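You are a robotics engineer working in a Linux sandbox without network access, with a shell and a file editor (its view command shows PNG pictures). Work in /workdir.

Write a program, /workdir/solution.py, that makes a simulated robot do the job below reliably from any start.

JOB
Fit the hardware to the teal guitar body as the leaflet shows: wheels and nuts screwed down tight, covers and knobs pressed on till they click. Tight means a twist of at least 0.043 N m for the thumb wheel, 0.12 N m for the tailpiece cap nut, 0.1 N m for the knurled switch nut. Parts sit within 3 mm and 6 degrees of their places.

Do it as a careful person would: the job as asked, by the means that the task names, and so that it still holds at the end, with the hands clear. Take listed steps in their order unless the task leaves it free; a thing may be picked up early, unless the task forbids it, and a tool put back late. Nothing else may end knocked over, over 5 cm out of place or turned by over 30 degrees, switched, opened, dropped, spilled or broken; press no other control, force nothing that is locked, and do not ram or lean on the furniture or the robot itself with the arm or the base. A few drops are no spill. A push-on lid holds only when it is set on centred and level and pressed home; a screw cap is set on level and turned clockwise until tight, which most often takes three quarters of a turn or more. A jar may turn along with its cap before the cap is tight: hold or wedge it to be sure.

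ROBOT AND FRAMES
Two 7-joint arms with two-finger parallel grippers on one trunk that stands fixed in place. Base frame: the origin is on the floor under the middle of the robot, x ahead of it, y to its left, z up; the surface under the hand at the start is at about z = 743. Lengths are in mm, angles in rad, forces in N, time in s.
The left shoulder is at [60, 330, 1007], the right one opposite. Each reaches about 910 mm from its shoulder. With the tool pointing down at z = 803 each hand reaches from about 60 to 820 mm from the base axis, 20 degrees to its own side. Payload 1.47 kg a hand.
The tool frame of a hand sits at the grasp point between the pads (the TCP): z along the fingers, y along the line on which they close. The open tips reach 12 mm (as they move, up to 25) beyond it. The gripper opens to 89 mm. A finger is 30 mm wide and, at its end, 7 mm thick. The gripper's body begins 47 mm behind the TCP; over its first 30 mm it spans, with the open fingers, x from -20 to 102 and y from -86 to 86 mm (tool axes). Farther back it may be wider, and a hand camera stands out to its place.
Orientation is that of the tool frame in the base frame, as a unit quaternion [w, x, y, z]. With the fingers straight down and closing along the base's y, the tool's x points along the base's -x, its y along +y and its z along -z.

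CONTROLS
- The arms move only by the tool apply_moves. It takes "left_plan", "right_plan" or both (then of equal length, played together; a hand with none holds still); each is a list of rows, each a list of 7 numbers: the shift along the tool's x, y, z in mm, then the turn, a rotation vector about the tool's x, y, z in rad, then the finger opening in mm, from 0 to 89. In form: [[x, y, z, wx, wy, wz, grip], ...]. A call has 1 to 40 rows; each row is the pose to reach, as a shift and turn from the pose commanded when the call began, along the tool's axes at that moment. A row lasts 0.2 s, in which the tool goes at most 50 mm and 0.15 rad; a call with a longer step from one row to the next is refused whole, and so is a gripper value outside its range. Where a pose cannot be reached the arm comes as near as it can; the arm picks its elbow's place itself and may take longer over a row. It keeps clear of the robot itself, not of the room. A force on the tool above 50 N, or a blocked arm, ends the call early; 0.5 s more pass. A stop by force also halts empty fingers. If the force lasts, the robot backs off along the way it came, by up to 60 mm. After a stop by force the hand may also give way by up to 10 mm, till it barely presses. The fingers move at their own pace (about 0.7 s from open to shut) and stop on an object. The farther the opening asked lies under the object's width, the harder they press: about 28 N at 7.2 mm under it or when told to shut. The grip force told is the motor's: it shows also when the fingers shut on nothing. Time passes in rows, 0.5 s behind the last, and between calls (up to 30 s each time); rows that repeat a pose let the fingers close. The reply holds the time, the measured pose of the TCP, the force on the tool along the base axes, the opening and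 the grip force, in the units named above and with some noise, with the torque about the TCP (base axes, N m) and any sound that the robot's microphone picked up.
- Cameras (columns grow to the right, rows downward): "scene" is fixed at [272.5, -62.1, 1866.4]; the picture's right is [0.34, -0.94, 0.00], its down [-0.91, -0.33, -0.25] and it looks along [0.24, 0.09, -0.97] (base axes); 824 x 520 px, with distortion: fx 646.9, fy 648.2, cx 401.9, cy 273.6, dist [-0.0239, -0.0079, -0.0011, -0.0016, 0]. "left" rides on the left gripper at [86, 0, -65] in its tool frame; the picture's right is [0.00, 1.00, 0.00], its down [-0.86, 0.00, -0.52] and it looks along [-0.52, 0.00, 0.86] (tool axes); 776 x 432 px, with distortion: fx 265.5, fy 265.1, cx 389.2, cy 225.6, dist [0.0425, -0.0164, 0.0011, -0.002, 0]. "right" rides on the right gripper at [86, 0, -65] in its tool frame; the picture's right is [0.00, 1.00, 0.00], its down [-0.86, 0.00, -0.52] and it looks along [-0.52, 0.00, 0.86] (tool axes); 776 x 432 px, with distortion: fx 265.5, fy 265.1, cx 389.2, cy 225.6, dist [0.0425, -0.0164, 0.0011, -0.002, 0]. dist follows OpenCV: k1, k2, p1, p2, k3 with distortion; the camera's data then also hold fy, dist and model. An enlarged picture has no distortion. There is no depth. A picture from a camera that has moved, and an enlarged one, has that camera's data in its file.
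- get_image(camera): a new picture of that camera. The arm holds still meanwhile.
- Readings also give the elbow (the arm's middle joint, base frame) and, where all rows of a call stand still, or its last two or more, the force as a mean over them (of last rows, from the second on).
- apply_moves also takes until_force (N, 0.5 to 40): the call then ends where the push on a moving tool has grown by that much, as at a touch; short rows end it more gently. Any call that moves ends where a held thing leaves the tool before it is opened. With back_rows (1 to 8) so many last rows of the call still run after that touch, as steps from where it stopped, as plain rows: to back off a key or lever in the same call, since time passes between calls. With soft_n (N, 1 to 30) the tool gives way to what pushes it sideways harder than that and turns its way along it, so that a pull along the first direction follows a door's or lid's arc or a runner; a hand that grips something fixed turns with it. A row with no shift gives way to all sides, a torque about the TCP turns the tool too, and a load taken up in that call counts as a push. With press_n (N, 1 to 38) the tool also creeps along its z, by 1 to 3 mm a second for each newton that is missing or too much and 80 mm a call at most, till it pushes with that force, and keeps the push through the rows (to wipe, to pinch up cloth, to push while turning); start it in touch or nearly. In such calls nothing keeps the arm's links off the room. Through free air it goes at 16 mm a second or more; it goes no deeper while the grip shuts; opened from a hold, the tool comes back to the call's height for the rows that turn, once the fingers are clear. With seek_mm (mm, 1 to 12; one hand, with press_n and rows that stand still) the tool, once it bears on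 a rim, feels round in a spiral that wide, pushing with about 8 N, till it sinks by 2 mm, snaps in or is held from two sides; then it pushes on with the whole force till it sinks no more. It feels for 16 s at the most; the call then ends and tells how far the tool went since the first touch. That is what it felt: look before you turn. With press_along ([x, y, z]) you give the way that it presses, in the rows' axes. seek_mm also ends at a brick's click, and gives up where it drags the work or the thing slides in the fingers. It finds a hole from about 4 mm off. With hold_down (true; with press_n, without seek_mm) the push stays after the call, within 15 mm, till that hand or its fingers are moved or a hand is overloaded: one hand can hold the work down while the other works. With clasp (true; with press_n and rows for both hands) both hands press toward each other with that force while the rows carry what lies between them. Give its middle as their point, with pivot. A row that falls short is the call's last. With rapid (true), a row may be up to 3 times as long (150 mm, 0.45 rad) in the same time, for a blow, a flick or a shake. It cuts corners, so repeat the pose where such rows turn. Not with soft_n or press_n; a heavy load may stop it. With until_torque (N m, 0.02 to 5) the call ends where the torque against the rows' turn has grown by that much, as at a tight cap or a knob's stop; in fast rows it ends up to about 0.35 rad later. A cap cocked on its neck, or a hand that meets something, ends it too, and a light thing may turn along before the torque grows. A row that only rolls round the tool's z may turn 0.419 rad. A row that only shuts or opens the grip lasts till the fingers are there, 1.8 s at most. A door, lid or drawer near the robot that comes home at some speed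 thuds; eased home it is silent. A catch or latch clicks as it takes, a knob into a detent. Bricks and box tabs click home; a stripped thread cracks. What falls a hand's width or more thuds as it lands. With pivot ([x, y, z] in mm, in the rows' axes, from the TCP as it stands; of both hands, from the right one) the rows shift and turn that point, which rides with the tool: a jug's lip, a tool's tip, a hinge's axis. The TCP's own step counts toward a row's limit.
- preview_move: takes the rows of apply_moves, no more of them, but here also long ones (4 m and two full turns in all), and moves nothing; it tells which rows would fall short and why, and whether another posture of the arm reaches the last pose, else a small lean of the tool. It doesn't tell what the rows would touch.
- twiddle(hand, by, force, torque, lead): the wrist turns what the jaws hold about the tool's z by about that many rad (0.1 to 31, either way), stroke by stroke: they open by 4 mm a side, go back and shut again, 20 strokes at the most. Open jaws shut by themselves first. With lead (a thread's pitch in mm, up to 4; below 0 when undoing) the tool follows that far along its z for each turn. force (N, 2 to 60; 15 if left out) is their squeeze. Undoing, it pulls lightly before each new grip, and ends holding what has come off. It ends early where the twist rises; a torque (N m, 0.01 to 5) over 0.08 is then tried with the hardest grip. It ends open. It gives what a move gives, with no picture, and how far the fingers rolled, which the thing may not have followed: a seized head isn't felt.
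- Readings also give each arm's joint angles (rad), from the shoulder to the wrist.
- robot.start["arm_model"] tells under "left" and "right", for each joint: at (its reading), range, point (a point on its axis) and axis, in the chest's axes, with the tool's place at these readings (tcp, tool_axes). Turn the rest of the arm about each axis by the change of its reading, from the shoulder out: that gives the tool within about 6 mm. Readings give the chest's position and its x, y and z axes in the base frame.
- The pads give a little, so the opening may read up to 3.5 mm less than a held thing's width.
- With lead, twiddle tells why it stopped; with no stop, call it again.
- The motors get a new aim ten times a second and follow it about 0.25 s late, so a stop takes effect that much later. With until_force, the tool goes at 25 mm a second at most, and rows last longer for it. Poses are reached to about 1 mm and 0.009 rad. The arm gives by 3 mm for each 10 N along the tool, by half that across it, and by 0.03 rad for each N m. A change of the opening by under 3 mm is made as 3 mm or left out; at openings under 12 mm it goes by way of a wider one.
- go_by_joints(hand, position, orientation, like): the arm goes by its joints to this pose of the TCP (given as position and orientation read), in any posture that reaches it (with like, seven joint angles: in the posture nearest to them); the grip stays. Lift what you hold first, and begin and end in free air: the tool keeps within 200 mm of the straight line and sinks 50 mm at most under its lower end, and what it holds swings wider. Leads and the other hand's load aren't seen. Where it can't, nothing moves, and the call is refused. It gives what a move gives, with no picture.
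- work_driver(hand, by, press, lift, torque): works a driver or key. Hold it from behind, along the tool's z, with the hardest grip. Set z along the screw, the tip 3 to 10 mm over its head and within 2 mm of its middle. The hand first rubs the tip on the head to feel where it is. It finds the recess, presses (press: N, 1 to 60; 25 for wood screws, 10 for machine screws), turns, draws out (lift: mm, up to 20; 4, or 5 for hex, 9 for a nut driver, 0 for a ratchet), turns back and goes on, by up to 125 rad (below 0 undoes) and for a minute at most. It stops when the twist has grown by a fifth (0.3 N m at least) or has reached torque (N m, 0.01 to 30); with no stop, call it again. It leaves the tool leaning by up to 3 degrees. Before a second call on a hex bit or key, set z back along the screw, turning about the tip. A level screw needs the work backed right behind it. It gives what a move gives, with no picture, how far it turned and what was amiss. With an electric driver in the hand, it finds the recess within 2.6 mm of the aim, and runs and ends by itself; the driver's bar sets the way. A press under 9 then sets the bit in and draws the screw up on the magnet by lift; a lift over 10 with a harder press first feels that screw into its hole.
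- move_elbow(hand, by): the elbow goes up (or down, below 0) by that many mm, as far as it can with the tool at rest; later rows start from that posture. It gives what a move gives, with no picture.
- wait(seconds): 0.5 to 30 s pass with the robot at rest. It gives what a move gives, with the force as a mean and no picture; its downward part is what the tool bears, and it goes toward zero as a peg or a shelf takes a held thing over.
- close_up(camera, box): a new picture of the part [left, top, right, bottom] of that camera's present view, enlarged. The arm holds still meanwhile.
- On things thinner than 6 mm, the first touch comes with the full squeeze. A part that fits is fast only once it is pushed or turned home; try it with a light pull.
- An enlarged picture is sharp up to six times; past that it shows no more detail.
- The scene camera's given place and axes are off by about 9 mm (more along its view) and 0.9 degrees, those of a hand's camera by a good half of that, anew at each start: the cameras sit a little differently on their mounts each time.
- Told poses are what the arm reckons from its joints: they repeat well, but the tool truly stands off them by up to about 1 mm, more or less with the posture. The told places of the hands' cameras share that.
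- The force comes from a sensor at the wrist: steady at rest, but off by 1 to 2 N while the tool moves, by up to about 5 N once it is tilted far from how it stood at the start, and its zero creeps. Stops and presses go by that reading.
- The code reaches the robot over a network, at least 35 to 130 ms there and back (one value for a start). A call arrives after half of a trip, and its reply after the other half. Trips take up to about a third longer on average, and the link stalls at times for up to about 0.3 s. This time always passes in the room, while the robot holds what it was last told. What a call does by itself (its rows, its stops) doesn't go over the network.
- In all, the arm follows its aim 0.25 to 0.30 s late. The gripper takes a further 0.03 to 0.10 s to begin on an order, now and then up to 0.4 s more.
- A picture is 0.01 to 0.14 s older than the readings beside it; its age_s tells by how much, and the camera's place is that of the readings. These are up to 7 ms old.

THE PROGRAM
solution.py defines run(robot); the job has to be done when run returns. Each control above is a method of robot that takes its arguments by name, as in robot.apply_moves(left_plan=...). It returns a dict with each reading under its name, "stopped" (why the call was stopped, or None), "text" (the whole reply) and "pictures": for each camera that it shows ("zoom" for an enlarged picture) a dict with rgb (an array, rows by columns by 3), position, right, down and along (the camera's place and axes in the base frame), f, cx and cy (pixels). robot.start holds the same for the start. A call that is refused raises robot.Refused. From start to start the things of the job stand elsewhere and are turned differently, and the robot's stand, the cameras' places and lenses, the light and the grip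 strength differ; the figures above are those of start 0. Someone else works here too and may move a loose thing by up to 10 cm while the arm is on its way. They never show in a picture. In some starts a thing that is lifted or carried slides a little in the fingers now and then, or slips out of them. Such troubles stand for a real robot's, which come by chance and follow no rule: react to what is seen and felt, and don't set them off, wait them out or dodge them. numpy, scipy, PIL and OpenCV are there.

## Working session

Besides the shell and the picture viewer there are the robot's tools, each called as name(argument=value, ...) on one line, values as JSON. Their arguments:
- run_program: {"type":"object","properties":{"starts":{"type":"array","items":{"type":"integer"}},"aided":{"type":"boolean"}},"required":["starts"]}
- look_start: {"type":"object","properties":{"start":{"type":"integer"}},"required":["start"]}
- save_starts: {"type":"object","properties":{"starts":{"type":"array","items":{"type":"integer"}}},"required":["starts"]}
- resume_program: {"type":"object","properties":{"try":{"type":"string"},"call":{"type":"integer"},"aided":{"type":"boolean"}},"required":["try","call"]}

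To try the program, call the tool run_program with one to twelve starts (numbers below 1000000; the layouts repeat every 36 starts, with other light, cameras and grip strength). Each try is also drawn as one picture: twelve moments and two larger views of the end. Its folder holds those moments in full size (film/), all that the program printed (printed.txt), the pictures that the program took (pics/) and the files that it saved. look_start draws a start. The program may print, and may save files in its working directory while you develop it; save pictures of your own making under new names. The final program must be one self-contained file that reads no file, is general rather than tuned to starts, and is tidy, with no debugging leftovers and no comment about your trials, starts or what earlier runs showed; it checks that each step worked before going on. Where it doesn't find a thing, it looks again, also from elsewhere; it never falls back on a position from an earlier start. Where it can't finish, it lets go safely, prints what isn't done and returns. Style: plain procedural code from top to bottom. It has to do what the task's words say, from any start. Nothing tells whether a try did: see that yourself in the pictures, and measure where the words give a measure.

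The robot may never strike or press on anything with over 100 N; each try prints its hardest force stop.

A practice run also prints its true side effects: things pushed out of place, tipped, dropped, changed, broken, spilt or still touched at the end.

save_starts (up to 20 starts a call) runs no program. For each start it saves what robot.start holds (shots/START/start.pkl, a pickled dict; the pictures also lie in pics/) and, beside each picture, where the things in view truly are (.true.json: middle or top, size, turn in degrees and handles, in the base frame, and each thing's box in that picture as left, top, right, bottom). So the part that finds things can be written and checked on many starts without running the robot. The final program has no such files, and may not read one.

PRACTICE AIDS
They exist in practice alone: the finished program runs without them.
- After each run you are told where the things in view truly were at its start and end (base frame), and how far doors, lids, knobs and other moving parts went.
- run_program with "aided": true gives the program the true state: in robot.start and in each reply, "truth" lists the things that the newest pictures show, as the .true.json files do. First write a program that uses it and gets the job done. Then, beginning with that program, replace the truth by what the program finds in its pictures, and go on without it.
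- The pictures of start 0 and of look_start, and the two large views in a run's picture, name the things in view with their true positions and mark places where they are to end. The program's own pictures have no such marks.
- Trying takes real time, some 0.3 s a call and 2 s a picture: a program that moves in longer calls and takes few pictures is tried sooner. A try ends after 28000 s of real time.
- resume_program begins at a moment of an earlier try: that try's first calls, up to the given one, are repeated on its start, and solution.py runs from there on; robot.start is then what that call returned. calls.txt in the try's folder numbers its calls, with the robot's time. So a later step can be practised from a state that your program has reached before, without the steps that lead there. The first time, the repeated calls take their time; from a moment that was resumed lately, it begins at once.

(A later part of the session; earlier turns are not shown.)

```bash
cd /workdir && cat p3.py p4.py
```

```text
# ---------------------------------------------------------------- the robot

S = Bag()  # all that is known so far; run() fills it
HANDS = ("left", "right")
SHOULDER = {"left": np.array([60.0, 330, 1007]), "right": np.array([60.0, -330, 1007])}
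JOINT_SIGNS = {"left": np.array([-1, 1, -1, 1, -1, 1, -1]), "right": np.ones(7)}
FINGERS_DOWN = frame(turn=(0, np.pi, 0))
MOUNT_SLACK = np.array([5, 5, 5, 0.01, 0.01, 0.01])


class Setback(Exception):
    """A step did not work; its text says why."""


class NoWay(Setback):
    """The hand cannot get there; nothing has moved."""


class Stuck(Exception):
    """The job cannot go on; its text says why."""


def call(control, **arguments):
    try:
        reply = getattr(S.robot, control)(**arguments)
    except S.robot.Refused as why:
        S.aimed = dict(S.tool)
        raise Setback(f"the robot refused: {why}") from why
    if "left_position" in reply:
        S.readings = reply
        S.tool = {hand: tool_in(reply, hand) for hand in HANDS}
    S.clicks += any(line.startswith("heard") and ("snap" in line or "click" in line) for line in reply["text"].split("\n"))
    return reply


def tool_in(reply, hand):
    w, x, y, z = reply[hand + "_orientation"]
    return frame(reply[hand + "_position"], Rotation.from_quat([x, y, z, w]).as_rotvec())


def width(hand):
    return S.readings[hand + "_grip_width"]


def force_on(hand):
    return np.array(S.readings[hand + "_wrist_force"])


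def joint_angles(hand):
    return np.array(S.readings[hand + "_joint angles"])


def pointing_down(place, heading, pitch=0.0, roll=0.0):
    """A tool pose. The camera looks along heading; a positive pitch swings the fingers toward the camera's side."""
    return level(place, heading) @ FINGERS_DOWN @ frame(turn=(0, pitch, 0)) @ frame(turn=(roll, 0, 0))


def bearing(hand, T):
    return np.arctan2(*(T[:2, 3] - SHOULDER[hand][:2])[::-1])


def wrist_angle(hand, T):
    """The last joint's angle at T with the elbow up. It cannot pass half a turn."""
    return wrap(bearing(hand, T) - yaw_of(T) - np.pi)


def within_reach(hand, T, spare=15):
    to_wrist = T[:3, 3] - 247 * T[:3, 2] - SHOULDER[hand]
    axial = to_wrist @ T[:3, 2]
    return 100 < np.hypot(axial, norm(to_wrist - axial * T[:3, 2]) - 76) < 649 - spare


def spin_to(hand, start, goal):
    """The hand's turn about the vertical from where it is to the goal, the way round that the wrist allows."""
    wrist = joint_angles(hand)[6] * JOINT_SIGNS[hand][6]
    spin = wrist + wrap(wrist_angle(hand, start) - wrist) - wrist_angle(hand, goal)
    return spin + wrap(bearing(hand, goal) - bearing(hand, start))


def between(A, B, step, spin=None):
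    """Poses from A to B in rows of at most step mm, turning about the vertical by spin."""
    spin = wrap(yaw_of(B) - yaw_of(A)) if spin is None else spin
    rest = turn_of(inv(A) @ frame(turn=-spin * UP) @ B)
    n = int(max(1, np.ceil(norm(B[:3, 3] - A[:3, 3]) / step), np.ceil((abs(spin) + norm(rest)) / 0.135)))
    poses = []
    for share in np.arange(1, n + 1) / n:
        poses.append(frame(turn=share * spin * UP) @ A @ frame(turn=share * rest))
        poses[-1][:3, 3] = A[:3, 3] + share * (B[:3, 3] - A[:3, 3])
    return poses


def play(hand, poses, **options):
    """Take the tool through the poses. Returns the last reply; it ends at the first stop.

    Rows count from the pose last commanded, which the robot does not tell: S.aimed keeps track of it.
    """
    origin = S.aimed[hand]
    for first in range(0, len(poses), 40):
        steps = [inv(origin) @ T for T in poses[first:first + 40]]
        rows = [[*map(float, T[:3, 3]), *map(float, turn_of(T)), float(S.opening[hand])] for T in steps]
        reply = call("apply_moves", **{hand + "_plan": rows}, **options)
        if reply["stopped"]:
            break
        origin = origin @ steps[-1]
    miss = inv(origin) @ S.tool[hand]
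    if options and (reply["stopped"] or "press_n" in options):
        way = unit(steps[-1][:3, 3] if reply["stopped"] else np.array(options.get("press_along", UP)))
        S.aimed[hand] = origin @ frame(way * (way @ miss[:3, 3]))
    elif reply["stopped"] or norm(miss[:3, 3]) > 4 or norm(turn_of(miss)) > 0.04:
        S.aimed[hand] = S.tool[hand]
    else:
        share = 0 if options else 0.3 if norm(origin[:3, 3] - S.aimed[hand][:3, 3]) < 60 else 0.7
        S.aimed[hand] = origin @ frame(share * miss[:3, 3], share * turn_of(miss))
    return reply


def move(hand, goal, step=40, rest=0, **options):
    start = S.aimed[hand]
    return play(hand, between(start, goal, step, spin_to(hand, start, goal)) + [goal] * rest, **options)


def rise(hand, by, step=8):
    return move(hand, shifted(S.aimed[hand], by * UP), step)


def pause(hand, rows=2):
    aimed = S.aimed[hand]
    if not play(hand, [aimed] * rows)["stopped"]:
        S.aimed[hand] = aimed


def settle_on(hand, goal, within=0.8):
    """Bring the tool to rest at the goal, a short way off. The arm skips tiny steps, so it hops to mend a miss."""
    poses = between(S.aimed[hand], goal, 12, spin_to(hand, S.aimed[hand], goal))
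    for _ in range(4):
        if play(hand, poses + [goal])["stopped"]:
            raise Setback(f"the {hand} hand was stopped: {S.readings['stopped']}")
        miss = inv(goal) @ S.tool[hand]
        if norm(miss[:2, 3]) < within and norm(turn_of(miss)) < 0.012:
            return
        poses = between(S.aimed[hand], shifted(goal, 2 * UP), 12) + [goal]
    if norm(miss[:3, 3]) > 3 or norm(turn_of(miss)) > 0.04:
        raise Setback(f"the {hand} hand does not get where it should")


def set_opening(hand, opening):
    if opening != S.opening[hand]:
        S.opening[hand] = opening
        pause(hand, 1)


def lower(hand, by, force=3.0, step=2):
    """Go straight down, but stop at a touch. Tells whether there was one."""
    return move(hand, shifted(S.aimed[hand], -by * UP), step, until_force=force)["stopped"] is not None


def look(hand, points=None):
    """A picture from the hand's camera: all of its view, or a close-up that holds the points."""
    if points is None:
        picture = call("get_image", camera=hand)["pictures"][hand]
    else:
        lens = S.lens[hand]
        lens.camera = S.tool[hand] @ S.mount[hand]
        pixels = project(lens, points)
        low, high = pixels.min(0).clip(0, lens.size), pixels.max(0).clip(0, lens.size)
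        half = lens.size / 2 * np.clip(((high - low + 6) / lens.size).max(), 1 / 6, 1)
        middle = np.clip((low + high) / 2, half, lens.size - half)
        picture = call("close_up", camera=hand, box=[int(k) for k in (*(middle - half), *(middle + half))])["pictures"]["zoom"]
    return hand_view(hand, picture, S.tool[hand], width(hand))


def hand_view(hand, picture, tool, opening):
    """The camera's pose is taken from the tool's, so that what is seen and what is read agree."""
    view = view_of(picture)
    view.tool, view.blockers = tool, finger_solids(tool, opening)
    view.told = view.camera = tool @ S.mount[hand]
    return view


def corners_of(kind, T, margin):
    """Points that a close-up of the part should hold."""
    part = PARTS[kind]
    outline = footprint(kind, margin)
    return apply(T, np.concatenate([np.c_[outline, np.full(len(outline), z)] for z in (0, part.height)]))


def is_round(kind):
    return PARTS[kind].length == PARTS[kind].width


def footprint(kind, margin=0.0):
    part = PARTS[kind]
    if is_round(kind):
        return circle(part.width / 2 + margin, 16)
    return oblong(part.length + 2 * margin, part.width + 2 * margin)


def underside(kind, margin=0.0):
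    """Points round the rim of a part's underside, and along its middle or round its hub."""
    outline, shares = footprint(kind, margin), [0] if is_round(kind) else np.arange(12) / 12
    rim = np.array([a + (b - a) * share for a, b in zip(outline, np.roll(outline, 1, 0)) for share in shares])
    if kind == "thumb wheel":
        return np.r_[np.c_[rim, np.full(len(rim), 3)], np.c_[rim / 2, np.zeros(len(rim))]]
    return np.c_[np.r_[rim, rim * (1, 0)], np.zeros(2 * len(rim))]


# ---------------------------------------------------------------- what stands in the way

MAP_ORIGIN, MAP_SIZE = np.array([100, -650]), np.array([1000, 1450])  # one cell per mm


def table_z():
    return S.body[2, 3] - BODY_HEIGHT


def cells(points):
    return np.clip(np.rint(points[..., :2] - MAP_ORIGIN), 0, MAP_SIZE - 1).astype(np.int32)


def raise_map(heights, T, outline, top):
    ring = cells(apply(T, np.c_[outline, np.zeros(len(outline))]))
    low, high = ring.min(0), ring.max(0) + 1
    patch = heights[low[0]:high[0], low[1]:high[1]]
    inside = cv2.fillPoly(np.zeros(patch.shape, np.uint8), [np.ascontiguousarray((ring - low)[:, ::-1])], 1)
    patch[inside > 0] = np.maximum(patch[inside > 0], top)


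def ground_map():
    """Heights of what a part can lie on: table, mat, peg board and body."""
    heights = np.full(MAP_SIZE, table_z(), np.float32)
    for T, thing in ((S.mat, MAT), (S.board, BOARD)):
        if T is not None:
            raise_map(heights, T, oblong(thing.length, thing.width), table_z() + thing.height)
    floor = heights.copy()
    raise_map(heights, S.body, OUTLINE, S.body[2, 3])
    for at in CAVITIES:
        raise_map(floor, S.body, oblong(*CAVITY) + at, S.body[2, 3] - CAVITY_DEPTH)
    return np.where(floor > table_z() + 20, floor, heights)


def obstacle_map(without=None, with_loose=True):
    """Heights of everything that is known, but for one part or all loose ones."""
    if S.body is None:
        return np.full(MAP_SIZE, 850, np.float32)
    heights = ground_map()
    for at, fitting in FITTINGS.items():
        if fitting.solids:
            raise_map(heights, S.body, circle(7.2) + at, S.body[2, 3] + 2.5)
            raise_map(heights, S.body, circle(6 if at == SWITCH else 4) + at, S.body[2, 3] + fitting.edges[:, 2].max() + 1)
    for at in PEGS if S.board is not None else []:
        raise_map(heights, S.board, circle(3) + at, table_z() + BOARD.height + 5)
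    for part in S.fitted + (S.loose if with_loose else []):
        if part is not without:
            T = pose_of(part)
            top = corners_of(part.kind, T, 0)[:, 2].max()
            if part.kind == "tailpiece":
                raise_map(heights, T, oblong(61, 18), top)
                top -= 7
            raise_map(heights, T, footprint(part.kind), top)
    if S.leaflet is not None:
        depth = LEAFLET.height * np.sin(LEAFLET.lean)
        for x in np.arange(0, depth, 5):
            strip = oblong(depth + 60 - x, LEAFLET.width + 16) + ((depth + 60 + x) / 2 - 8, 0)
            raise_map(heights, S.leaflet, strip, table_z() + (x + 5) / np.tan(LEAFLET.lean))
    heights[:, cells(np.array([0, S.wall - 8]))[1]:] = 2000
    return heights


def pose_of(part):
    return part.pose if part.on_body is None else S.body @ part.on_body


def widened(heights, margin):
    return cv2.dilate(heights, cv2.getStructuringElement(cv2.MORPH_ELLIPSE, (2 * margin + 1,) * 2))


def gripper_points(opening):
    """Points spread over the undersides of the gripper's boxes, and up the wrist."""
    points = []
    for x0, x1, y0, y1, z0, z1 in gripper_boxes(opening):
        step = 3.5 if z1 > 0 else 9
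        xs, ys = (np.linspace(a, b, 2 + int((b - a) / step)) for a, b in ((x0, x1), (y0, y1)))
        points += [(x, y, z1) for x in xs for y in ys] + [(x, y, z0) for x in (x0, x1) for y in (y0, y1)]
    return np.array(points)


def headroom(heights, T, points):
    """How far the points, carried by T, could sink before they meet something."""
    points = apply(T, points)
    at = cells(points)
    return float((points[:, 2] - heights[at[:, 0], at[:, 1]]).min())


def carried_points(hand, opening):
    """Points over the gripper and what it holds."""
    points = [gripper_points(width(hand))]
    if S.held[hand] is None:
        return np.concatenate(points + [gripper_points(opening)])
    kind = S.held[hand].kind
    return np.concatenate(points + [apply(S.in_hand[hand], underside(kind)), corners_of(kind, S.in_hand[hand], 0)])


# ---------------------------------------------------------------- ways for the arm

def arm_at(hand, angles):
    """The joints' places and axes, and the tool's pose, at these joint angles."""
    model, T = S.arm_model[hand], S.chest
    places, axes = [], []
    for point, axis, angle in zip(np.array(model["point"]), np.array(model["axis"]), angles - model["at"]):
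        places.append(apply(T, point))
        axes.append(T[:3, :3] @ axis)
        T = T @ frame(point, axis * angle) @ frame(-point)
    return np.array(places), np.array(axes), T @ frame(model["tcp"], turn_of(np.transpose(model["tool_axes"])))


def wall_gap(places, axes):
    """How far the housings of elbow and wrist stand off the wall."""
    return S.wall - max(places[3, 1] + 75 * abs(axes[3, 1]) + 55, places[5, 1] + 60 * abs(axes[5, 1]) + 45)


UNDER_WRIST = np.c_[np.concatenate([circle(radius, 16) for radius in (20, 45, 70, 95)]), np.full(64, -62)]


def rehearse(hand, poses, heights):
    """The least gap to the wall as the arm follows the poses, and its last joint angles; None if it cannot."""
    angles = joint_angles(hand)
    low, high = np.transpose(S.arm_model[hand]["range"])
    low, high = np.minimum(low + 0.15, angles - 0.03), np.maximum(high - 0.15, angles + 0.03)
    gaps = []
    for goal in poses:
        if not within_reach(hand, goal, spare=4):
            return None
        for _ in range(2):
            places, axes, T = arm_at(hand, angles)
            miss = np.r_[goal[:3, 3] - T[:3, 3], turn_of(goal @ inv(T))]
            angles = angles + pinv(np.c_[np.cross(axes, T[:3, 3] - places), axes].T) @ miss
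        if (angles < low).any() or (angles > high).any():
            return None
        if tilt_of(goal) > 0.4 and headroom(heights, frame(places[5]), UNDER_WRIST) < 0:
            return None
        gaps.append(wall_gap(places, axes))
    return min(gaps), angles


# Each schedule lists stops: the place (start, halfway, goal) and the share of the hand's turn made by then.
SCHEDULES = ([(1, 0.5)], [(0, 1), (1, 1)], [(1, 0), (1, 1)], [(1, 0), (2, 0)])


def clear_heights(path, heights, points, slope):
    """For each pose of a path, a height that clears everything there; they change by slope mm a row at most."""
    needed = [max(T[2, 3] + 10 - headroom(heights, T, points) for T in [A] + between(A, B, 12))
              for A, B in zip(path, path[1:])]
    needed = np.maximum([needed[0]] + needed, needed + [needed[-1]])
    rows = np.arange(len(path))
    return (needed - slope * abs(rows[:, None] - rows)).max(1)


def way_to(hand, goal, heights, points, below):
    """Poses that rise clear of everything, cross to above the goal and come down on it; or None.

    A part is carried slowly and low, so that it comes to no harm if it falls.
    """
    start, laden = S.aimed[hand], S.held[hand] is not None
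    spin = spin_to(hand, start, goal)
    rest = turn_of(inv(start) @ frame(turn=-spin * UP) @ goal)
    middle = (start[:3, 3] + goal[:3, 3]) / 2
    least_gap = min(15, wall_gap(*arm_at(hand, joint_angles(hand))[:2]) - 3)
    ways = []
    for detour in (0, 70, 140):
        places = [start[:3, 3], middle + detour * unit(np.r_[500, SHOULDER[hand][1] / 2, middle[2]] - middle), goal[:3, 3]]
        for schedule in SCHEDULES:
            stops = [(0, 0), *schedule, (2, 1)]
            poses = [frame(turn=share * spin * UP) @ start @ frame(turn=share * rest) for _, share in stops]
            poses = [shifted(T, places[k] - T[:3, 3]) for T, (k, _) in zip(poses, stops)]
            legs = zip(poses, poses[1:], np.diff([share for _, share in stops]) * spin)
            path = [start] + [T for A, B, turn in legs for T in between(A, B, 22 if laden else 45, turn)]
            zs = np.maximum(clear_heights(path, heights, points, 22 if laden else 0), min(start[2, 3], goal[2, 3]))
            path = [shifted(T, (z - T[2, 3] if laden else max(0, z - T[2, 3])) * UP) for T, z in zip(path, zs)]
            ascent = between(start, path[0], 20) if abs(path[0][2, 3] - start[2, 3]) > 1 else []
            descent = between(path[-1], goal, 20) if abs(path[-1][2, 3] - goal[2, 3]) > 1 else []
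            outcome = rehearse(hand, ascent + path[1:] + descent + [shifted(goal, -below * UP)], heights) if zs.max() < 1300 else None
            if outcome is not None and outcome[0] > least_gap:
                cost = max(zs.max(), min(start[2, 3], goal[2, 3]) + 40) + 2 * len(path) + 3 * max(0, 35 - outcome[0])
                ways.append((cost + 60 * abs(outcome[1][2]), ascent, path[1:] + descent))
        if ways and min(len(ascent) for _, ascent, _ in ways) < 7:
            break
    return min(ways, key=lambda way: way[0])[1:] if ways else None


def travel(hand, goals, opening=None, below=0):
    """Go to the first of the goals to which there is a way, with room to go on that far below. Tells which it is."""
    opening = S.opening[hand] if opening is None else opening
    heights, points = widened(obstacle_map(), 10), carried_points(hand, opening)
    if S.held[hand] is not None:
        heights = np.maximum(heights, table_z() + 14)  # in case a part lies where none is known
    for k, goal in enumerate(goals):
        way = way_to(hand, goal, heights, points, below)
        if way is not None:
            break
    else:
        raise NoWay(f"the {hand} hand has no free way")
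    ascent, onward = way
    if opening != S.opening[hand] and ascent:
        play(hand, ascent)
        ascent = []
    S.opening[hand] = opening
    reply = play(hand, ascent + onward + [goal] * 2)
    if reply["stopped"]:
        raise Setback(f"the {hand} hand was stopped on its way: {reply['stopped']}")
    if norm(S.tool[hand][:3, 3] - goal[:3, 3]) > 6 or norm(turn_of(inv(goal) @ S.tool[hand])) > 0.06:
        raise Setback(f"the {hand} hand does not get where it should")
    return k


def any_heading(hand, place, pitch=0.0):
    """Tool poses at a place, the one with the wrist in the middle of its range first."""
    ahead = bearing(hand, frame(place)) + np.pi
    return [pointing_down(place, ahead + turn, pitch) for turn in (0, 0.8, 1.6, -0.8)]


def square_elbow(hand):
    """The elbow drifts round as the hand turns here and there. Bring it back over the shoulder."""
    travel(hand, any_heading(hand, (490, SHOULDER[hand][1] / 2, 1020)))
    T, like = S.tool[hand], joint_angles(hand)
    like[[0, 2, 4]] = like[0] + like[2], 0, 0
    x, y, z, w = Rotation.from_matrix(T[:3, :3]).as_quat()
    call("go_by_joints", hand=hand, position=T[:3, 3].tolist(), orientation=[w, x, y, z], like=like.tolist())
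    S.aimed[hand] = S.tool[hand]


def park(hand):
    """Put the hand out of the other's way, high above its own side of the table."""
    place = np.array([430, SHOULDER[hand][1], 1270])
    if norm(S.tool[hand][:3, 3] - place) > 20:
        travel(hand, any_heading(hand, place))


def other(hand):
    return "left" if hand == "right" else "right"


def use(hand):
    park(other(hand))
    S.body = S.body_by.get(hand, S.body)
    if abs(joint_angles(hand)[2]) > 0.6 and S.held[hand] is None:
        square_elbow(hand)


# ---------------------------------------------------------------- finding the body and the surroundings

BODY_PLAN = joined(*[FITTINGS[at] for at in CAVITIES], NECK_POCKET, mark(OUTLINE, 0, spacing=8))
TABLE_BOX = (150, 900, -520, 620)


def body_shape():
    """The body with all that is fitted to it so far."""
    return joined(NECK_POCKET, *FITTINGS.values(), *[carried(PARTS[p.kind].shape, p.on_body) for p in S.fitted])


def body_in(view):
    """The body's pose in a wide picture, or None."""
    z = 786 if S.body is None else S.body[2, 3]
    shape = body_shape()
    for _, T in candidates(flattened(view, z, TABLE_BOX, 2.5), BODY_PLAN, 0, np.arange(-np.pi, np.pi, 0.03), 2, 0.3):
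        T = fit([view], shape, T, (10, 10, 10, 0.01, 0.01, 0.05), (6, 5, 4, 3, 2, 1.5))
        share, count = agreement(view, shape, T)
        if share > 0.5 and count > 150:
            return T
    return None


def find_body(hand):
    """Look for the body from above the table, from one place after another."""
    for x, y in ((560, -60), (520, 120), (560, -220), (650, 0), (430, 0)):
        travel(hand, any_heading(hand, (x, y, 1030)))
        T = body_in(look(hand))
        if T is not None:
            return T
    raise Setback("the guitar body is not to be seen")


def body_near(view, shape):
    """The body's pose in a picture from a camera whose mount is not yet known, or None."""
    found = []
    for z in (0, -7, 7, -14, 14):
        nearby = np.array([shifted(S.body, (x, y, z)) for x in np.arange(-24, 25, 1.5) for y in np.arange(-24, 25, 1.5)])
        T = fit([view], shape, best_of(view, shape, nearby, 4), (10, 10, 10, 0.02, 0.02, 0.03), (4, 4, 3, 3, 2, 1.5, 1))
        found.append((agreement(view, shape, T)[0], T))
        if found[-1][0] > 0.78:
            break
    share, T = max(found, key=lambda one: one[0])
    return T if share > 0.6 else None


def calibrate(hand):
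    """Find how the camera truly sits on the hand: turn the wrist above the body, then touch its top once."""
    use(hand)
    spot = apply(S.body, (0, 70, 115))
    shape, views = body_shape(), []
    ahead = bearing(hand, frame(spot)) - np.pi
    for place, turn in ((apply(S.body, (0, -40, 115)), 0), (spot, 0), (spot, -2.1), (spot, 2.1)):
        travel(hand, [pointing_down(place, ahead + turn * share) for share in (1, 0.8, 0.6)], opening=89)
        view = look(hand, apply(S.tool[hand], [(30, -165, 115), (30, 165, 115)]))
        T = body_near(view, shape)
        if T is None:
            raise Setback("the body's edges are not where they were")
        view.from_body = inv(T) @ view.camera
        views.append(view)

    def misfit(x):
        body, mount = S.body @ frame(x[:3], x[3:6]), frame(x[6:9], x[9:])
        gaps = [inv(body @ view.from_body) @ view.told @ mount for view in views]
        return np.concatenate([np.r_[G[:3, 3], 150 * turn_of(G)] for G in gaps] + [x[6:] / MOUNT_SLACK * 0.1])

    x = least_squares(misfit, np.zeros(12), x_scale=[1, 1, 1, 0.01, 0.01, 0.01] * 2).x
    for view in views:
        view.camera = view.told @ frame(x[6:9], x[9:])
    body = fit(views, shape, S.body @ frame(x[:3], x[3:6]), (10, 10, 10, 0.02, 0.02, 0.03), (1.5, 1, 0.8),
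               mount_slack=MOUNT_SLACK)
    if min(agreement(view, shape, body)[0] for view in views) < 0.6:
        raise Setback("the pictures of the body do not agree")
    above = pointing_down(apply(body, (0, 70, 25 + 22)), ahead)
    S.opening[hand] = 19
    move(hand, pointing_down(spot, ahead), step=20)
    move(hand, above, step=20, rest=1)
    if not lower(hand, 44, force=2, step=1):
        raise Setback("the fingers did not feel the body's top")
    pause(hand)
    touch = apply(S.tool[hand], (0, 0, tip_reach(width(hand))))
    move(hand, above, step=10)
    higher = apply(inv(body), touch)[2] * UP
    S.mount[hand] = inv(views[0].tool) @ shifted(views[0].camera, higher)
    S.body = S.body_by[hand] = shifted(body, higher)


def find_leaflet(view):
    """The white leaflet leans back behind the body. Tells how clearly its foot and sides show, and its pose."""
    up, half = np.array([np.sin(LEAFLET.lean), 0, np.cos(LEAFLET.lean)]), LEAFLET.width / 2
    foot = [((0, y, 0) + 4 * up, (-7, y, 0)) for y in np.linspace(8 - half, half - 8, 24)]
    sides = [((0, side * (half - 5), 0) + h * up, (0, side * (half + 5), 0) + h * up)
             for side in (-1, 1) for h in np.linspace(8, 200, 12)]
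    pairs = np.array(foot + sides)
    red = np.where(unblocked(view), np.log(cv2.blur(view.rgb[..., 0], (2, 2)) + np.float32(30)), np.nan)
    places = np.array([(S.body[0, 3] + x, S.body[1, 3] + y, table_z())
                       for x in np.arange(150, 391, 4) for y in np.arange(-150, 151, 5)])
    found = []
    for yaw in np.arange(-0.3, 0.31, 0.02):
        pixels = project(view, places[:, None, None] + apply(level((0, 0, 0), yaw), pairs))
        inside, outside = (np.where(in_picture(view, pixels[:, :, k]), sample(red, pixels[:, :, k]), np.nan) for k in (0, 1))
        paper = inside > np.nanpercentile(red, 85)
        score = np.nansum(np.where(paper, np.minimum(inside - outside, 0.3), 0 * inside - 0.15), axis=1) / 0.3 / len(pairs)
        found.append((score.max(), level(places[score.argmax()], yaw)))
    return max(found, key=lambda one: one[0])


def find_wall(view):
    """The wall stands along the table's left edge. Tells its y, or None."""
    x, y = S.body[:2, 3]
    flat = flattened(view, table_z(), (x, x + 350, y + 400, y + 850), 3)
    rgb = sample(view.rgb, flat.pixels) + 10.0
    blueness = np.ma.median(np.ma.array(np.log(rgb[..., 2] / rgb[..., 0]), mask=~flat.valid), axis=0)
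    drop = (blueness[:-6] - blueness[6:]).filled(0)
    if drop.max() < 0.15:
        return None
    return flat.origin[1] + flat.cell * (np.median(np.flatnonzero(drop > 0.6 * drop.max())) + 3)


def find_mat(view):
    """The mat lies under the body. Tells how clearly it shows, and its pose."""
    T = level(apply(S.body, (0, 20, -BODY_HEIGHT)), yaw_of(S.body))
    nearby = np.array([shifted(T, (x, y, 0)) for x in np.arange(-110, 111, 4) for y in np.arange(-110, 111, 4)])
    T = fit([view], MAT.shape, best_of(view, MAT.shape, nearby, 2), (10, 10, 0.3, 0.001, 0.001, 0.1), (6, 4, 3, 2))
    share, count = agreement(view, MAT.shape, T)
    return share * min(1, count / 170), T


def find_board(view):
    """The peg board is a patch of wood's colour, with other colours all round it. Tells how clearly it shows, and its pose."""
    flat = flattened(view, table_z() + BOARD.height, TABLE_BOX, 3)
    red, _, blue = sample(view.rgb, flat.pixels).transpose(2, 0, 1) + 10.0
    wood = np.where(flat.valid, red > np.maximum(1.36 * blue, np.median(view.rgb[..., 0])), 0.4).astype(np.float32)
    x, y = np.mgrid[-32:33, -32:33] * flat.cell
    found = []
    for yaw in np.arange(0, np.pi, 0.05):
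        spun = (x + 1j * y) * np.exp(-1j * yaw)
        beyond = np.maximum(abs(spun.real) - BOARD.length / 2, abs(spun.imag) - BOARD.width / 2)
        inside, around = (beyond < 0) & (beyond > -25), (beyond > 0) & (beyond < 12)
        score = cv2.filter2D(wood, -1, inside / inside.sum() - around / around.sum())
        place = flat.origin + flat.cell * np.array(np.unravel_index(score.argmax(), score.shape))
        found.append((score.max(), level((*place, table_z()), yaw)))
    score, T = max(found, key=lambda one: one[0])
    T = fit([view], BOARD.shape, T, (3, 3, 0.3, 0.001, 0.001, 0.05), (3, 2, 1.5))
    return agreement(view, BOARD.shape, T)[0] * (score > 0.65), T


def note_surroundings(view):
    """Whatever of mat, peg board, leaflet and wall a wide picture shows well, or better than it was seen before."""
    for name, finder in (("mat", find_mat), ("board", find_board), ("leaflet", find_leaflet)):
        clearness, T = finder(view)
        if clearness > min(S.clearest.get(name, 0.4), 0.95):
            S.clearest[name] = clearness
            setattr(S, name, T)
    if not S.wall_seen and (wall := find_wall(view)) is not None:
        S.wall, S.wall_seen = wall, True
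```

```bash
cd /workdir && cat p5.py p6.py | head -420
```

```text
# ---------------------------------------------------------------- finding the parts

PEDESTALS = {"switch ring": 7, "switch nut": 5}  # how high these two stand on the peg board
FAINT = ("saddle bridge", "tailpiece")  # bright metal with chamfers: their edges show poorly


def is_small(kind):
    return PARTS[kind].length < 50


def is_upright(kind):
    return PARTS[kind].upright == kind


def ways_to_lie(kind):
    """Only a kind of which a part has fallen is looked for on its side and head, too."""
    upright = PARTS[kind].upright
    return [one for one in PARTS if one == upright or (PARTS[one].upright == upright and upright in S.fallen)]


def kinds_to_tell_apart(small):
    """Knobs are told apart by colour, after their shape is found."""
    kinds = [one.replace("black", "gold") for kind in KINDS if is_small(kind) == small for one in ways_to_lie(kind)]
    return list(dict.fromkeys(kinds))


def new_part(kind, pose, clearness, on_body=None):
    return Bag(kind=kind, pose=pose, clearness=clearness, on_body=on_body)


def covers(part, place, margin):
    x, y, _ = apply(inv(pose_of(part)), place)
    size = PARTS[part.kind]
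    return abs(x) < size.length / 2 + margin and abs(y) < size.width / 2 + margin


def bearing_map(kind):
    """Heights of what a part of this kind may lie on."""
    return obstacle_map(with_loose=False) if PARTS[kind].upright in S.fallen else ground_map()


def on_pedestal(kind, z):
    return kind in PEDESTALS and abs(z - table_z() - BOARD.height - PEDESTALS[kind]) < 0.5


def levels_under(kind, T, heights):
    """The heights at which a part may rest there."""
    at = cells(apply(T, underside(kind, 2)))
    levels = []
    for z in np.unique(heights[at[:, 0], at[:, 1]]):
        if z < table_z() + 75 and not (levels and z < levels[-1] + 1.5):
            levels.append(float(z))
    if kind in PEDESTALS and any(abs(z - table_z() - BOARD.height) < 0.5 for z in levels):
        levels.append(table_z() + BOARD.height + PEDESTALS[kind])
    return levels


def resting(kind, place, yaw, heights):
    """The pose in which a part comes to rest at a place, leaning on whatever lies under it."""
    points = underside(kind, -0.5)
    at = cells(apply(level((*place, 0), yaw), points))
    under = heights[at[:, 0], at[:, 1]] - points[:, 2]
    slope_x, slope_y, z = linprog(UP, -np.c_[points[:, :2], np.ones(len(points))], -under, bounds=(None, None)).x
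    return level((*place, z), yaw) @ frame(turn=(np.arctan(slope_y), -np.arctan(slope_x), 0))


def ways_to_rest(view, kind, T, heights):
    """Poses in which a part may rest that looks as if it lay level at T, at or near a step in the ground."""
    face, eye, poses = PARTS[kind].face * UP, view.camera[:3, 3], []
    sight = apply(T, face) - eye
    for doubt in ((0, 0), *circle(2.5, 4)):
        rest = T
        for _ in range(2):
            rest = resting(kind, rest[:2, 3] + doubt, yaw_of(T), heights)
            top = apply(rest, face)
            rest = shifted(rest, eye + sight * (top[2] - eye[2]) / sight[2] - top)
        fits = tilt_of(rest) < 0.6 and abs(rest[2, 3] - T[2, 3]) < 3 + 0.3 * PARTS[kind].length
        if fits and not any(abs(one[2, 3] - rest[2, 3]) + 20 * norm(one[:3, 2] - rest[:3, 2]) < 1.2 for one in poses):
            poses.append(rest)
    return poses


def sightings(view, kind, near, radius):
    """The ways in which a part of this kind could lie near that pose in a close-up, as (agreement, kind, pose)."""
    size, heights, found = PARTS[kind], bearing_map(kind), []
    around = near[:2, 3] if "side" in kind else None
    spread = np.arange(0, 2 * np.pi, 0.1) if is_small(kind) else np.arange(-0.3, 0.31, 0.03)
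    yaws = [0] if is_round(kind) else yaw_of(near) + (spread if is_small(kind) or around is None else np.r_[spread, spread + np.pi])
    (x, y, _), half = near[:3, 3], radius + max(size.length, size.width) / 2 + size.height + 4
    for z in levels_under(kind, near, heights):
        flat = flattened(view, z, (x - half, x + half, y - half, y + half), 0.5 if is_small(kind) else 0.7)
        poses = [T for _, T in candidates(flat, size.shape, size.face, yaws, 2, 0.15, around) if apart(T, near) < radius]
        for T in poses + [T @ level((0, 0, 0), np.pi) for T in poses if around is not None]:
            level_there = levels_under(kind, T, heights) == [z] or on_pedestal(kind, z)
            tilt = 0.1 if around is not None else 0.004 if level_there else 0.04
            for T in [T] if level_there else ways_to_rest(view, kind, T, heights):
                slack = (5, 5, 0.6, tilt, tilt, 1e-4 if is_round(kind) else 0.1)
                T = fit([view], size.shape, T, slack, (2, 1.5, 1, 0.8, 0.6, 0.5, 0.4))
                share, count = agreement(view, size.shape, T, 0.4 if kind in FAINT else 0.25)
                found.append((share * min(1, count / 0.6 / len(telling(facing_edges(view, size.shape, T)))), kind, T))
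    return found


def likeliest(view, kinds, near, radius):
    """The part, of these kinds, that a close-up shows near that pose; or None."""
    found = [one for kind in kinds for one in sightings(view, kind, near, radius)]
    share, kind, T = max(found, key=lambda one: one[0], default=(0, None, None))
    if share < 0.52:
        return None
    if "knob" in kind:
        spots = np.c_[circle(10.5 if is_round(kind) else 4), np.full(32, PARTS[kind].height - 0.6)]
        red, _, blue = colour_at(view, T, spots)
        kind = ("gold " if (red - blue) / (red + blue + 20) > 0.38 else "black ") + kind.split(" ", 1)[1]
    return new_part(kind, T, share)


def matches_in(flat, kind):
    """Where a flattened wide picture looks like a part of this kind, as (score, pose)."""
    size, small = PARTS[kind], is_small(kind)
    yaws = [0] if is_round(kind) else np.arange(0, np.pi, 0.2 if small else 0.07)
    if "side" not in kind:
        return candidates(flat, size.shape, size.face, yaws, 20, 0.48 if small else 0.4)
    found, half, step = [], 60 + size.length / 2, round(80 / flat.cell)
    for i, j in np.argwhere(cv2.dilate(flat.valid.astype(np.uint8), np.ones((step, step)))[::step, ::step]):
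        x, y = flat.origin + flat.cell * step * np.array([i, j])
        tile = flattened(flat.view, flat.z, (x - half, x + half, y - half, y + half), flat.cell)
        found += [(score, T) for score, T in candidates(tile, size.shape, size.face, yaws, 3, 0.4, (x, y))
                  if abs(T[:2, 3] - (x, y)).max() < 45]
    return found


def spots_in(view):
    """Where a wide picture may show a part, as (kind, pose): the table first, there long parts first, the likeliest first."""
    (x, y, z), spots = view.camera[:3, 3], []
    reach = 1.1 * (z - table_z())
    box = (max(x - reach, 150), min(x + reach, 920), max(y - reach, -560), min(y + reach, S.wall - 20))
    ground = ground_map()
    for height in (table_z(), S.body[2, 3]):
        flat = flattened(view, height, box, 1.2)
        for kind in kinds_to_tell_apart(False) + kinds_to_tell_apart(True):
            spots += [(height, is_small(kind), -score, kind, T) for score, T in matches_in(flat, kind)
                      if abs(ground[tuple(cells(T[:3, 3]))] - height) < 20]
    return [spot[3:] for spot in sorted(spots, key=lambda spot: spot[:3])]


def explained(view, kind, T):
    """Whether something known accounts for what the view shows at this spot."""
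    place, eye = apply(T, PARTS[kind].face * UP), view.camera[:3, 3]
    for part in S.loose + S.fitted:
        top = pose_of(part)[2, 3] + PARTS[part.kind].face
        if covers(part, eye + (place - eye) * (top - eye[2]) / (place[2] - eye[2]), 5):
            return True
    if S.leaflet is not None:
        x, y, _ = apply(inv(S.leaflet), place)
        if x > 0 and abs(y) < LEAFLET.width / 2:
            return True
    on_body = apply(inv(S.body), place)
    return on_body[2] > -20 and any(norm(on_body[:2] - at) < 9 for at in FITTINGS if at not in CAVITIES)


def still_loose(kind):
    """How many parts of this kind must be lying about."""
    taken = S.fitted + [part for part in S.held.values() if part is not None]
    return sum(step.kind == kind for step in STEPS) - sum(PARTS[part.kind].upright == kind for part in taken)


def forget(part):
    S.loose = [one for one in S.loose if one is not part]


def survey(hand):
    """Note the surroundings and every loose part that the hand's camera sees from where it is."""
    view = look(hand)
    note_surroundings(view)
    examined = []
    for kind, T in spots_in(view):
        if not explained(view, kind, T) and not any(small == is_small(kind) and apart(T, there) < 14 for small, there in examined):
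            examined.append((is_small(kind), T))
            part = likeliest(look(hand, corners_of(kind, T, 14)), kinds_to_tell_apart(is_small(kind)), T, 16)
            if part is not None and not any(covers(one, part.pose[:3, 3], 0) for one in S.loose + S.fitted):
                S.loose.append(part)
    for kind in KINDS:
        for part in loose(kind)[still_loose(kind):]:
            if part.clearness < 0.75:
                forget(part)


def loose(kind):
    """The loose parts of this kind that are known, the clearest first."""
    return sorted((part for part in S.loose if PARTS[part.kind].upright == kind), key=lambda part: -part.clearness)


VIEWPOINTS = {"right": [(400, -210), (620, -210), (620, 20)], "left": [(640, 150), (650, 310), (430, 300)]}
MORE_VIEWPOINTS = [(380, 130, 1010), (540, 260, 960), (380, -20, 1010), (380, -300, 1010), (540, -280, 960), (660, -100, 960)]


def survey_from(hand, x, y, z=1010):
    use(hand)
    travel(hand, any_heading(hand, (x, y, z), pitch=0.3), opening=89)
    survey(hand)


def search(places, found):
    """Survey from one place after another, till found() says that it is enough."""
    for x, y, z in places:
        if found():
            break
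        x, y = np.clip(x, 380, 660), np.clip(y, -330, S.wall - 190)
        try:
            survey_from("left" if y > 90 else "right", x, y, z)
        except NoWay:
            continue


def all_found(kinds=KINDS):
    return all(len(loose(kind)) >= still_loose(kind) for kind in kinds)


def find(kind):
    """A loose part of this kind. If one is missing, look for it: around where it was lost, then all over."""
    x, y = S.lost_at
    search([(x + dx, y + dy, 960) for dx, dy in ((0, 0), (70, -70), (-70, 70))], lambda: all_found([kind]))
    if not all_found([kind]) and kind not in S.missed:
        S.fallen.add(kind)
        search([(x, y, 1010) for hand in HANDS for x, y in VIEWPOINTS[hand]] + MORE_VIEWPOINTS, lambda: all_found([kind]))
        if not all_found([kind]):
            S.missed.add(kind)
            raise Setback(f"a {kind} is missing")
    if not loose(kind):
        raise Stuck(f"the {kind} is not to be found")
    return max(loose(kind), key=lambda part: part.pose[2, 3] > S.body[2, 3] - 20)  # one on the body may be in the way


# ---------------------------------------------------------------- taking a part

def grip_pose(kind, turn, pitch, roll, tips, offset=0):
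    """The tool in the part's frame. A pitched hand takes the part near the low corner of its pads."""
    T = pointing_down((0, 0, 0), turn, pitch, roll)
    pads = apply(T, (-np.clip(30 * pitch, -7, 7), 0, tip_reach(GRIPS[kind].width)))
    return shifted(T, apply(level((0, 0, 0), turn), (offset, 0, tips)) - pads)


def turns_of(kind):
    """Turns about its own axis that leave a part looking the same."""
    return np.arange(0, 2 * np.pi, np.pi / 12 if is_round(kind) else np.pi)


def strain(hand, T, rise):
    """What it costs the arm to work at T and up to rise above it; None if it cannot."""
    angle = wrist_angle(hand, T)
    if abs(angle) > 2.5 or not within_reach(hand, T) or not within_reach(hand, shifted(T, rise * UP), spare=10):
        return None
    return 4 * abs(angle + 0.4 * (hand == "left"))


def seat_turns(hand, step, in_hand, heights):
    """The turns at which the hand can bring the part to its seat, as (cost, turn), the best first."""
    points, found = gripper_points(GRIPS[step.kind].width + 8), []
    for turn in turns_of(step.kind):
        T = S.body @ level((*step.at, step.taken - 0.5), turn) @ inv(in_hand)
        cost = strain(hand, T, step.entry + 30 - step.taken)
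        if cost is not None and headroom(heights, T, points) > 0.3:
            found.append((cost, turn))
    return sorted(found)


def righting(kind, in_hand):
    """The tool's lean that brings a held part nearest to upright, as (the part's tilt then, the lean)."""
    pitch = np.arcsin(in_hand[0, 2])
    leans = [(pitch, 0)] if is_upright(kind) else [(-0.5, 0), (0.95, 0)] if is_small(kind) else [(pitch, -0.9), (pitch, 0.9)]
    poses = [pointing_down((0, 0, 0), 0, *lean) for lean in leans]
    return min(((np.arccos(np.clip((T @ in_hand @ PARTS[kind].rest)[2, 2], -1, 1)), T) for T in poses), key=lambda one: one[0])


def sequel_cost(hand, kind, step, turn, pitch, heights):
    """What it costs to seat the part after such a grasp, or to right it if it has fallen; None if that cannot be."""
    in_hand = inv(grip_pose(kind, turn, pitch, 0, GRIPS[kind].low + 1))
    if is_upright(kind):
        seats = seat_turns(hand, step, in_hand, heights)
        return seats[0][0] + 150 * abs(pitch) if seats else None
    gain = np.arccos(PARTS[kind].rest[2, 2]) - righting(kind, in_hand)[0]
    return 150 * (1.5 - gain) + 30 * (pitch < 0) if gain > 0.85 else None


def shifts_of(kind, pitch):
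    """Rolls and offsets that may get the fingers past a neighbour."""
    if is_small(kind):
        return [(0, offset) for offset in ((0,) if pitch else (0, 5, -5, 9, -9))]
    return [(roll, offset) for roll in (0, 0.12, -0.12, 0.24, -0.24) for offset in (0, 12, -12, 24, -24)]


def grasps(hand, part, step):
    """The ways for this hand to take the part so that it can go on with it, the best first."""
    kind, grip, found = part.kind, GRIPS[part.kind], []
    heights = obstacle_map(without=part)
    maps = {margin: widened(heights, margin) for margin in (1, 2, 4, 7)}
    choices = [(maps[margin], grip.width + gap, np.r_[gripper_points(grip.width + gap), gripper_points(grip.width)], cost)
               for margin, gap, cost in ((7, 14, 0), (4, 12, 6), (2, 8, 16), (1, 5, 40))]
    for pitch in (0, 0.15, -0.15, 0.3, -0.3, 0.45, -0.45, 0.6, -0.6) + (() if is_upright(kind) else (0.8, 0.95)):
        if is_upright(kind) and sum(grasp.cost < 150 * abs(pitch) for grasp in found) > 5:
            break
        sequels = [sequel_cost(hand, kind, step, turn, pitch, maps[2]) for turn in (0, np.pi)]
        for turn, sequel in zip(turns_of(kind), cycle(sequels)):
            options = []
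            for roll, offset in shifts_of(kind, pitch) if sequel is not None else []:
                tool = part.pose @ grip_pose(kind, turn, pitch, roll, grip.low, offset)
                cost = strain(hand, tool, 70)
                for heights, opening, points, tightness in choices if cost is not None else []:
                    rise = max(0, 0.8 - headroom(heights, tool, points))
                    if rise <= grip.high - grip.low:
                        options.append(Bag(cost=cost + sequel + 400 * abs(roll) + 2 * abs(offset) + tightness + 5 * rise,
                                           turn=turn, pitch=pitch, opening=round(opening + 25 * abs(roll), 1),
                                           tool=grip_pose(kind, turn, pitch, roll, grip.low + rise, offset)))
            found += sorted(options, key=lambda grasp: grasp.cost)[:1]
    return sorted(found, key=lambda grasp: grasp.cost)[:10]


def above(part, grasp, gap):
    """The grasp's tool pose, drawn up till the finger tips are gap above the part."""
    return shifted(pose_of(part) @ grasp.tool, (PARTS[part.kind].height - GRIPS[part.kind].low + gap) * UP)


def lose(part, place):
    """Note that a part has to be looked for, around this place first."""
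    forget(part)
    S.lost_at = place[:2]


def see_again(hand, part, radius):
    """Correct a loose part's pose from close by, and tell by how much."""
    seen = likeliest(look(hand, corners_of(part.kind, part.pose, radius)), ways_to_lie(part.kind), part.pose, radius)
    if seen is None or PARTS[seen.kind].upright != PARTS[part.kind].upright:
        lose(part, part.pose[:3, 3])
        raise Setback(f"the {part.kind} is not where it was")
    change = inv(part.pose) @ seen.pose
    amount = norm(change[:3, 3]) + PARTS[part.kind].length / 2 * norm(turn_of(change)) + 50 * (seen.kind != part.kind)
    part.kind, part.pose, part.clearness = seen.kind, seen.pose, max(seen.clearness, part.clearness)
    return amount


def approach(part, step):
    """Bring the hand that suits best above the part. Tells the hand and its grasp."""
    options = {hand: grasps(hand, part, step) for hand in HANDS}
    able = [hand for hand in HANDS if options[hand]]
    for hand in sorted(able, key=lambda hand: options[hand][0].cost + 12 * (hand == "left")):
        use(hand)
        try:
            k = travel(hand, [above(part, grasp, 40) for grasp in options[hand]], options[hand][0].opening + 10, below=50)
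        except NoWay:
            continue
        return hand, options[hand][k]
    lose(part, part.pose[:3, 3])
    raise Setback(f"no hand can get at the {part.kind}")


def take(part, step):
    """Pick the part up. Tells with which hand."""
    for _ in range(4):
        hand, grasp = approach(part, step)
        if see_again(hand, part, 14) < 7:
            break
    else:
        raise Setback(f"the {part.kind} does not lie still")
    grip, S.opening[hand] = GRIPS[part.kind], grasp.opening
    settle_on(hand, above(part, grasp, 4), within=1.5)
    if see_again(hand, part, 7) > 5:
        raise Setback(f"the {part.kind} has moved")
    settle_on(hand, above(part, grasp, 2))
    z = (part.pose @ grasp.tool)[2, 3]
    for _ in range(2):
        if S.aimed[hand][2, 3] - z < 0.3 or not lower(hand, S.aimed[hand][2, 3] - z):
            break
    else:
        rise(hand, 1.2)
    if S.tool[hand][2, 3] - z > grip.high - grip.low + 1.2:
        lose(part, part.pose[:3, 3])
        raise Setback(f"a finger met something beside the {part.kind}")
    set_opening(hand, round(grip.width - 8, 1))
    pause(hand)
    if abs(width(hand) - grip.width + 0.5) > 2.5:
        shut = width(hand)
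        set_opening(hand, grasp.opening)
        raise Setback(f"the fingers shut to {shut:.1f} mm, which is not the {part.kind}")
    in_hand = inv(grip_pose(part.kind, 0 if is_round(part.kind) else grasp.turn, grasp.pitch, 0, 0))
    in_hand[:3, 3] = apply(inv(S.tool[hand]), part.pose[:3, 3]) * (1, 0, 1)
    forget(part)
    S.held[hand], S.in_hand[hand] = part, in_hand
    if rise(hand, 20, step=5)["stopped"]:
        raise Setback(f"the {part.kind} did not come up")
    return hand


def check_hold(hand):
    """Make sure that the part is still between the fingers."""
    part = S.held[hand]
    if width(hand) < GRIPS[part.kind].width - 4.5:
        S.held[hand] = None
        S.fallen.add(PARTS[part.kind].upright)
        lose(part, S.tool[hand][:3, 3])
        raise Setback(f"the {part.kind} has slipped out of the fingers")


def let_go(hand):
    part, S.held[hand] = S.held[hand], None
    lose(part, S.tool[hand][:3, 3])
    set_opening(hand, round(GRIPS[part.kind].width + 8, 1))


def lay_aside(hand):
    """Lay the held part on a bare stretch of the body's top. A fallen part is tipped toward upright on the way."""
    part, in_hand = S.held[hand], S.in_hand[hand]
    heights, points, goals = widened(obstacle_map(), 8), carried_points(hand, S.opening[hand]), []
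    lean, middle = righting(part.kind, in_hand)[1], in_hand @ frame(PARTS[part.kind].height / 2 * UP)
    for at in CLEARINGS:
        for turn in np.arange(0, 2 * np.pi, np.pi / 6):
            T = level((0, 0, 0), turn) @ lean
            T = shifted(T, apply(S.body, (*at, 0)) - (T @ middle)[:3, 3])
            height = -headroom(heights, T, points)
```

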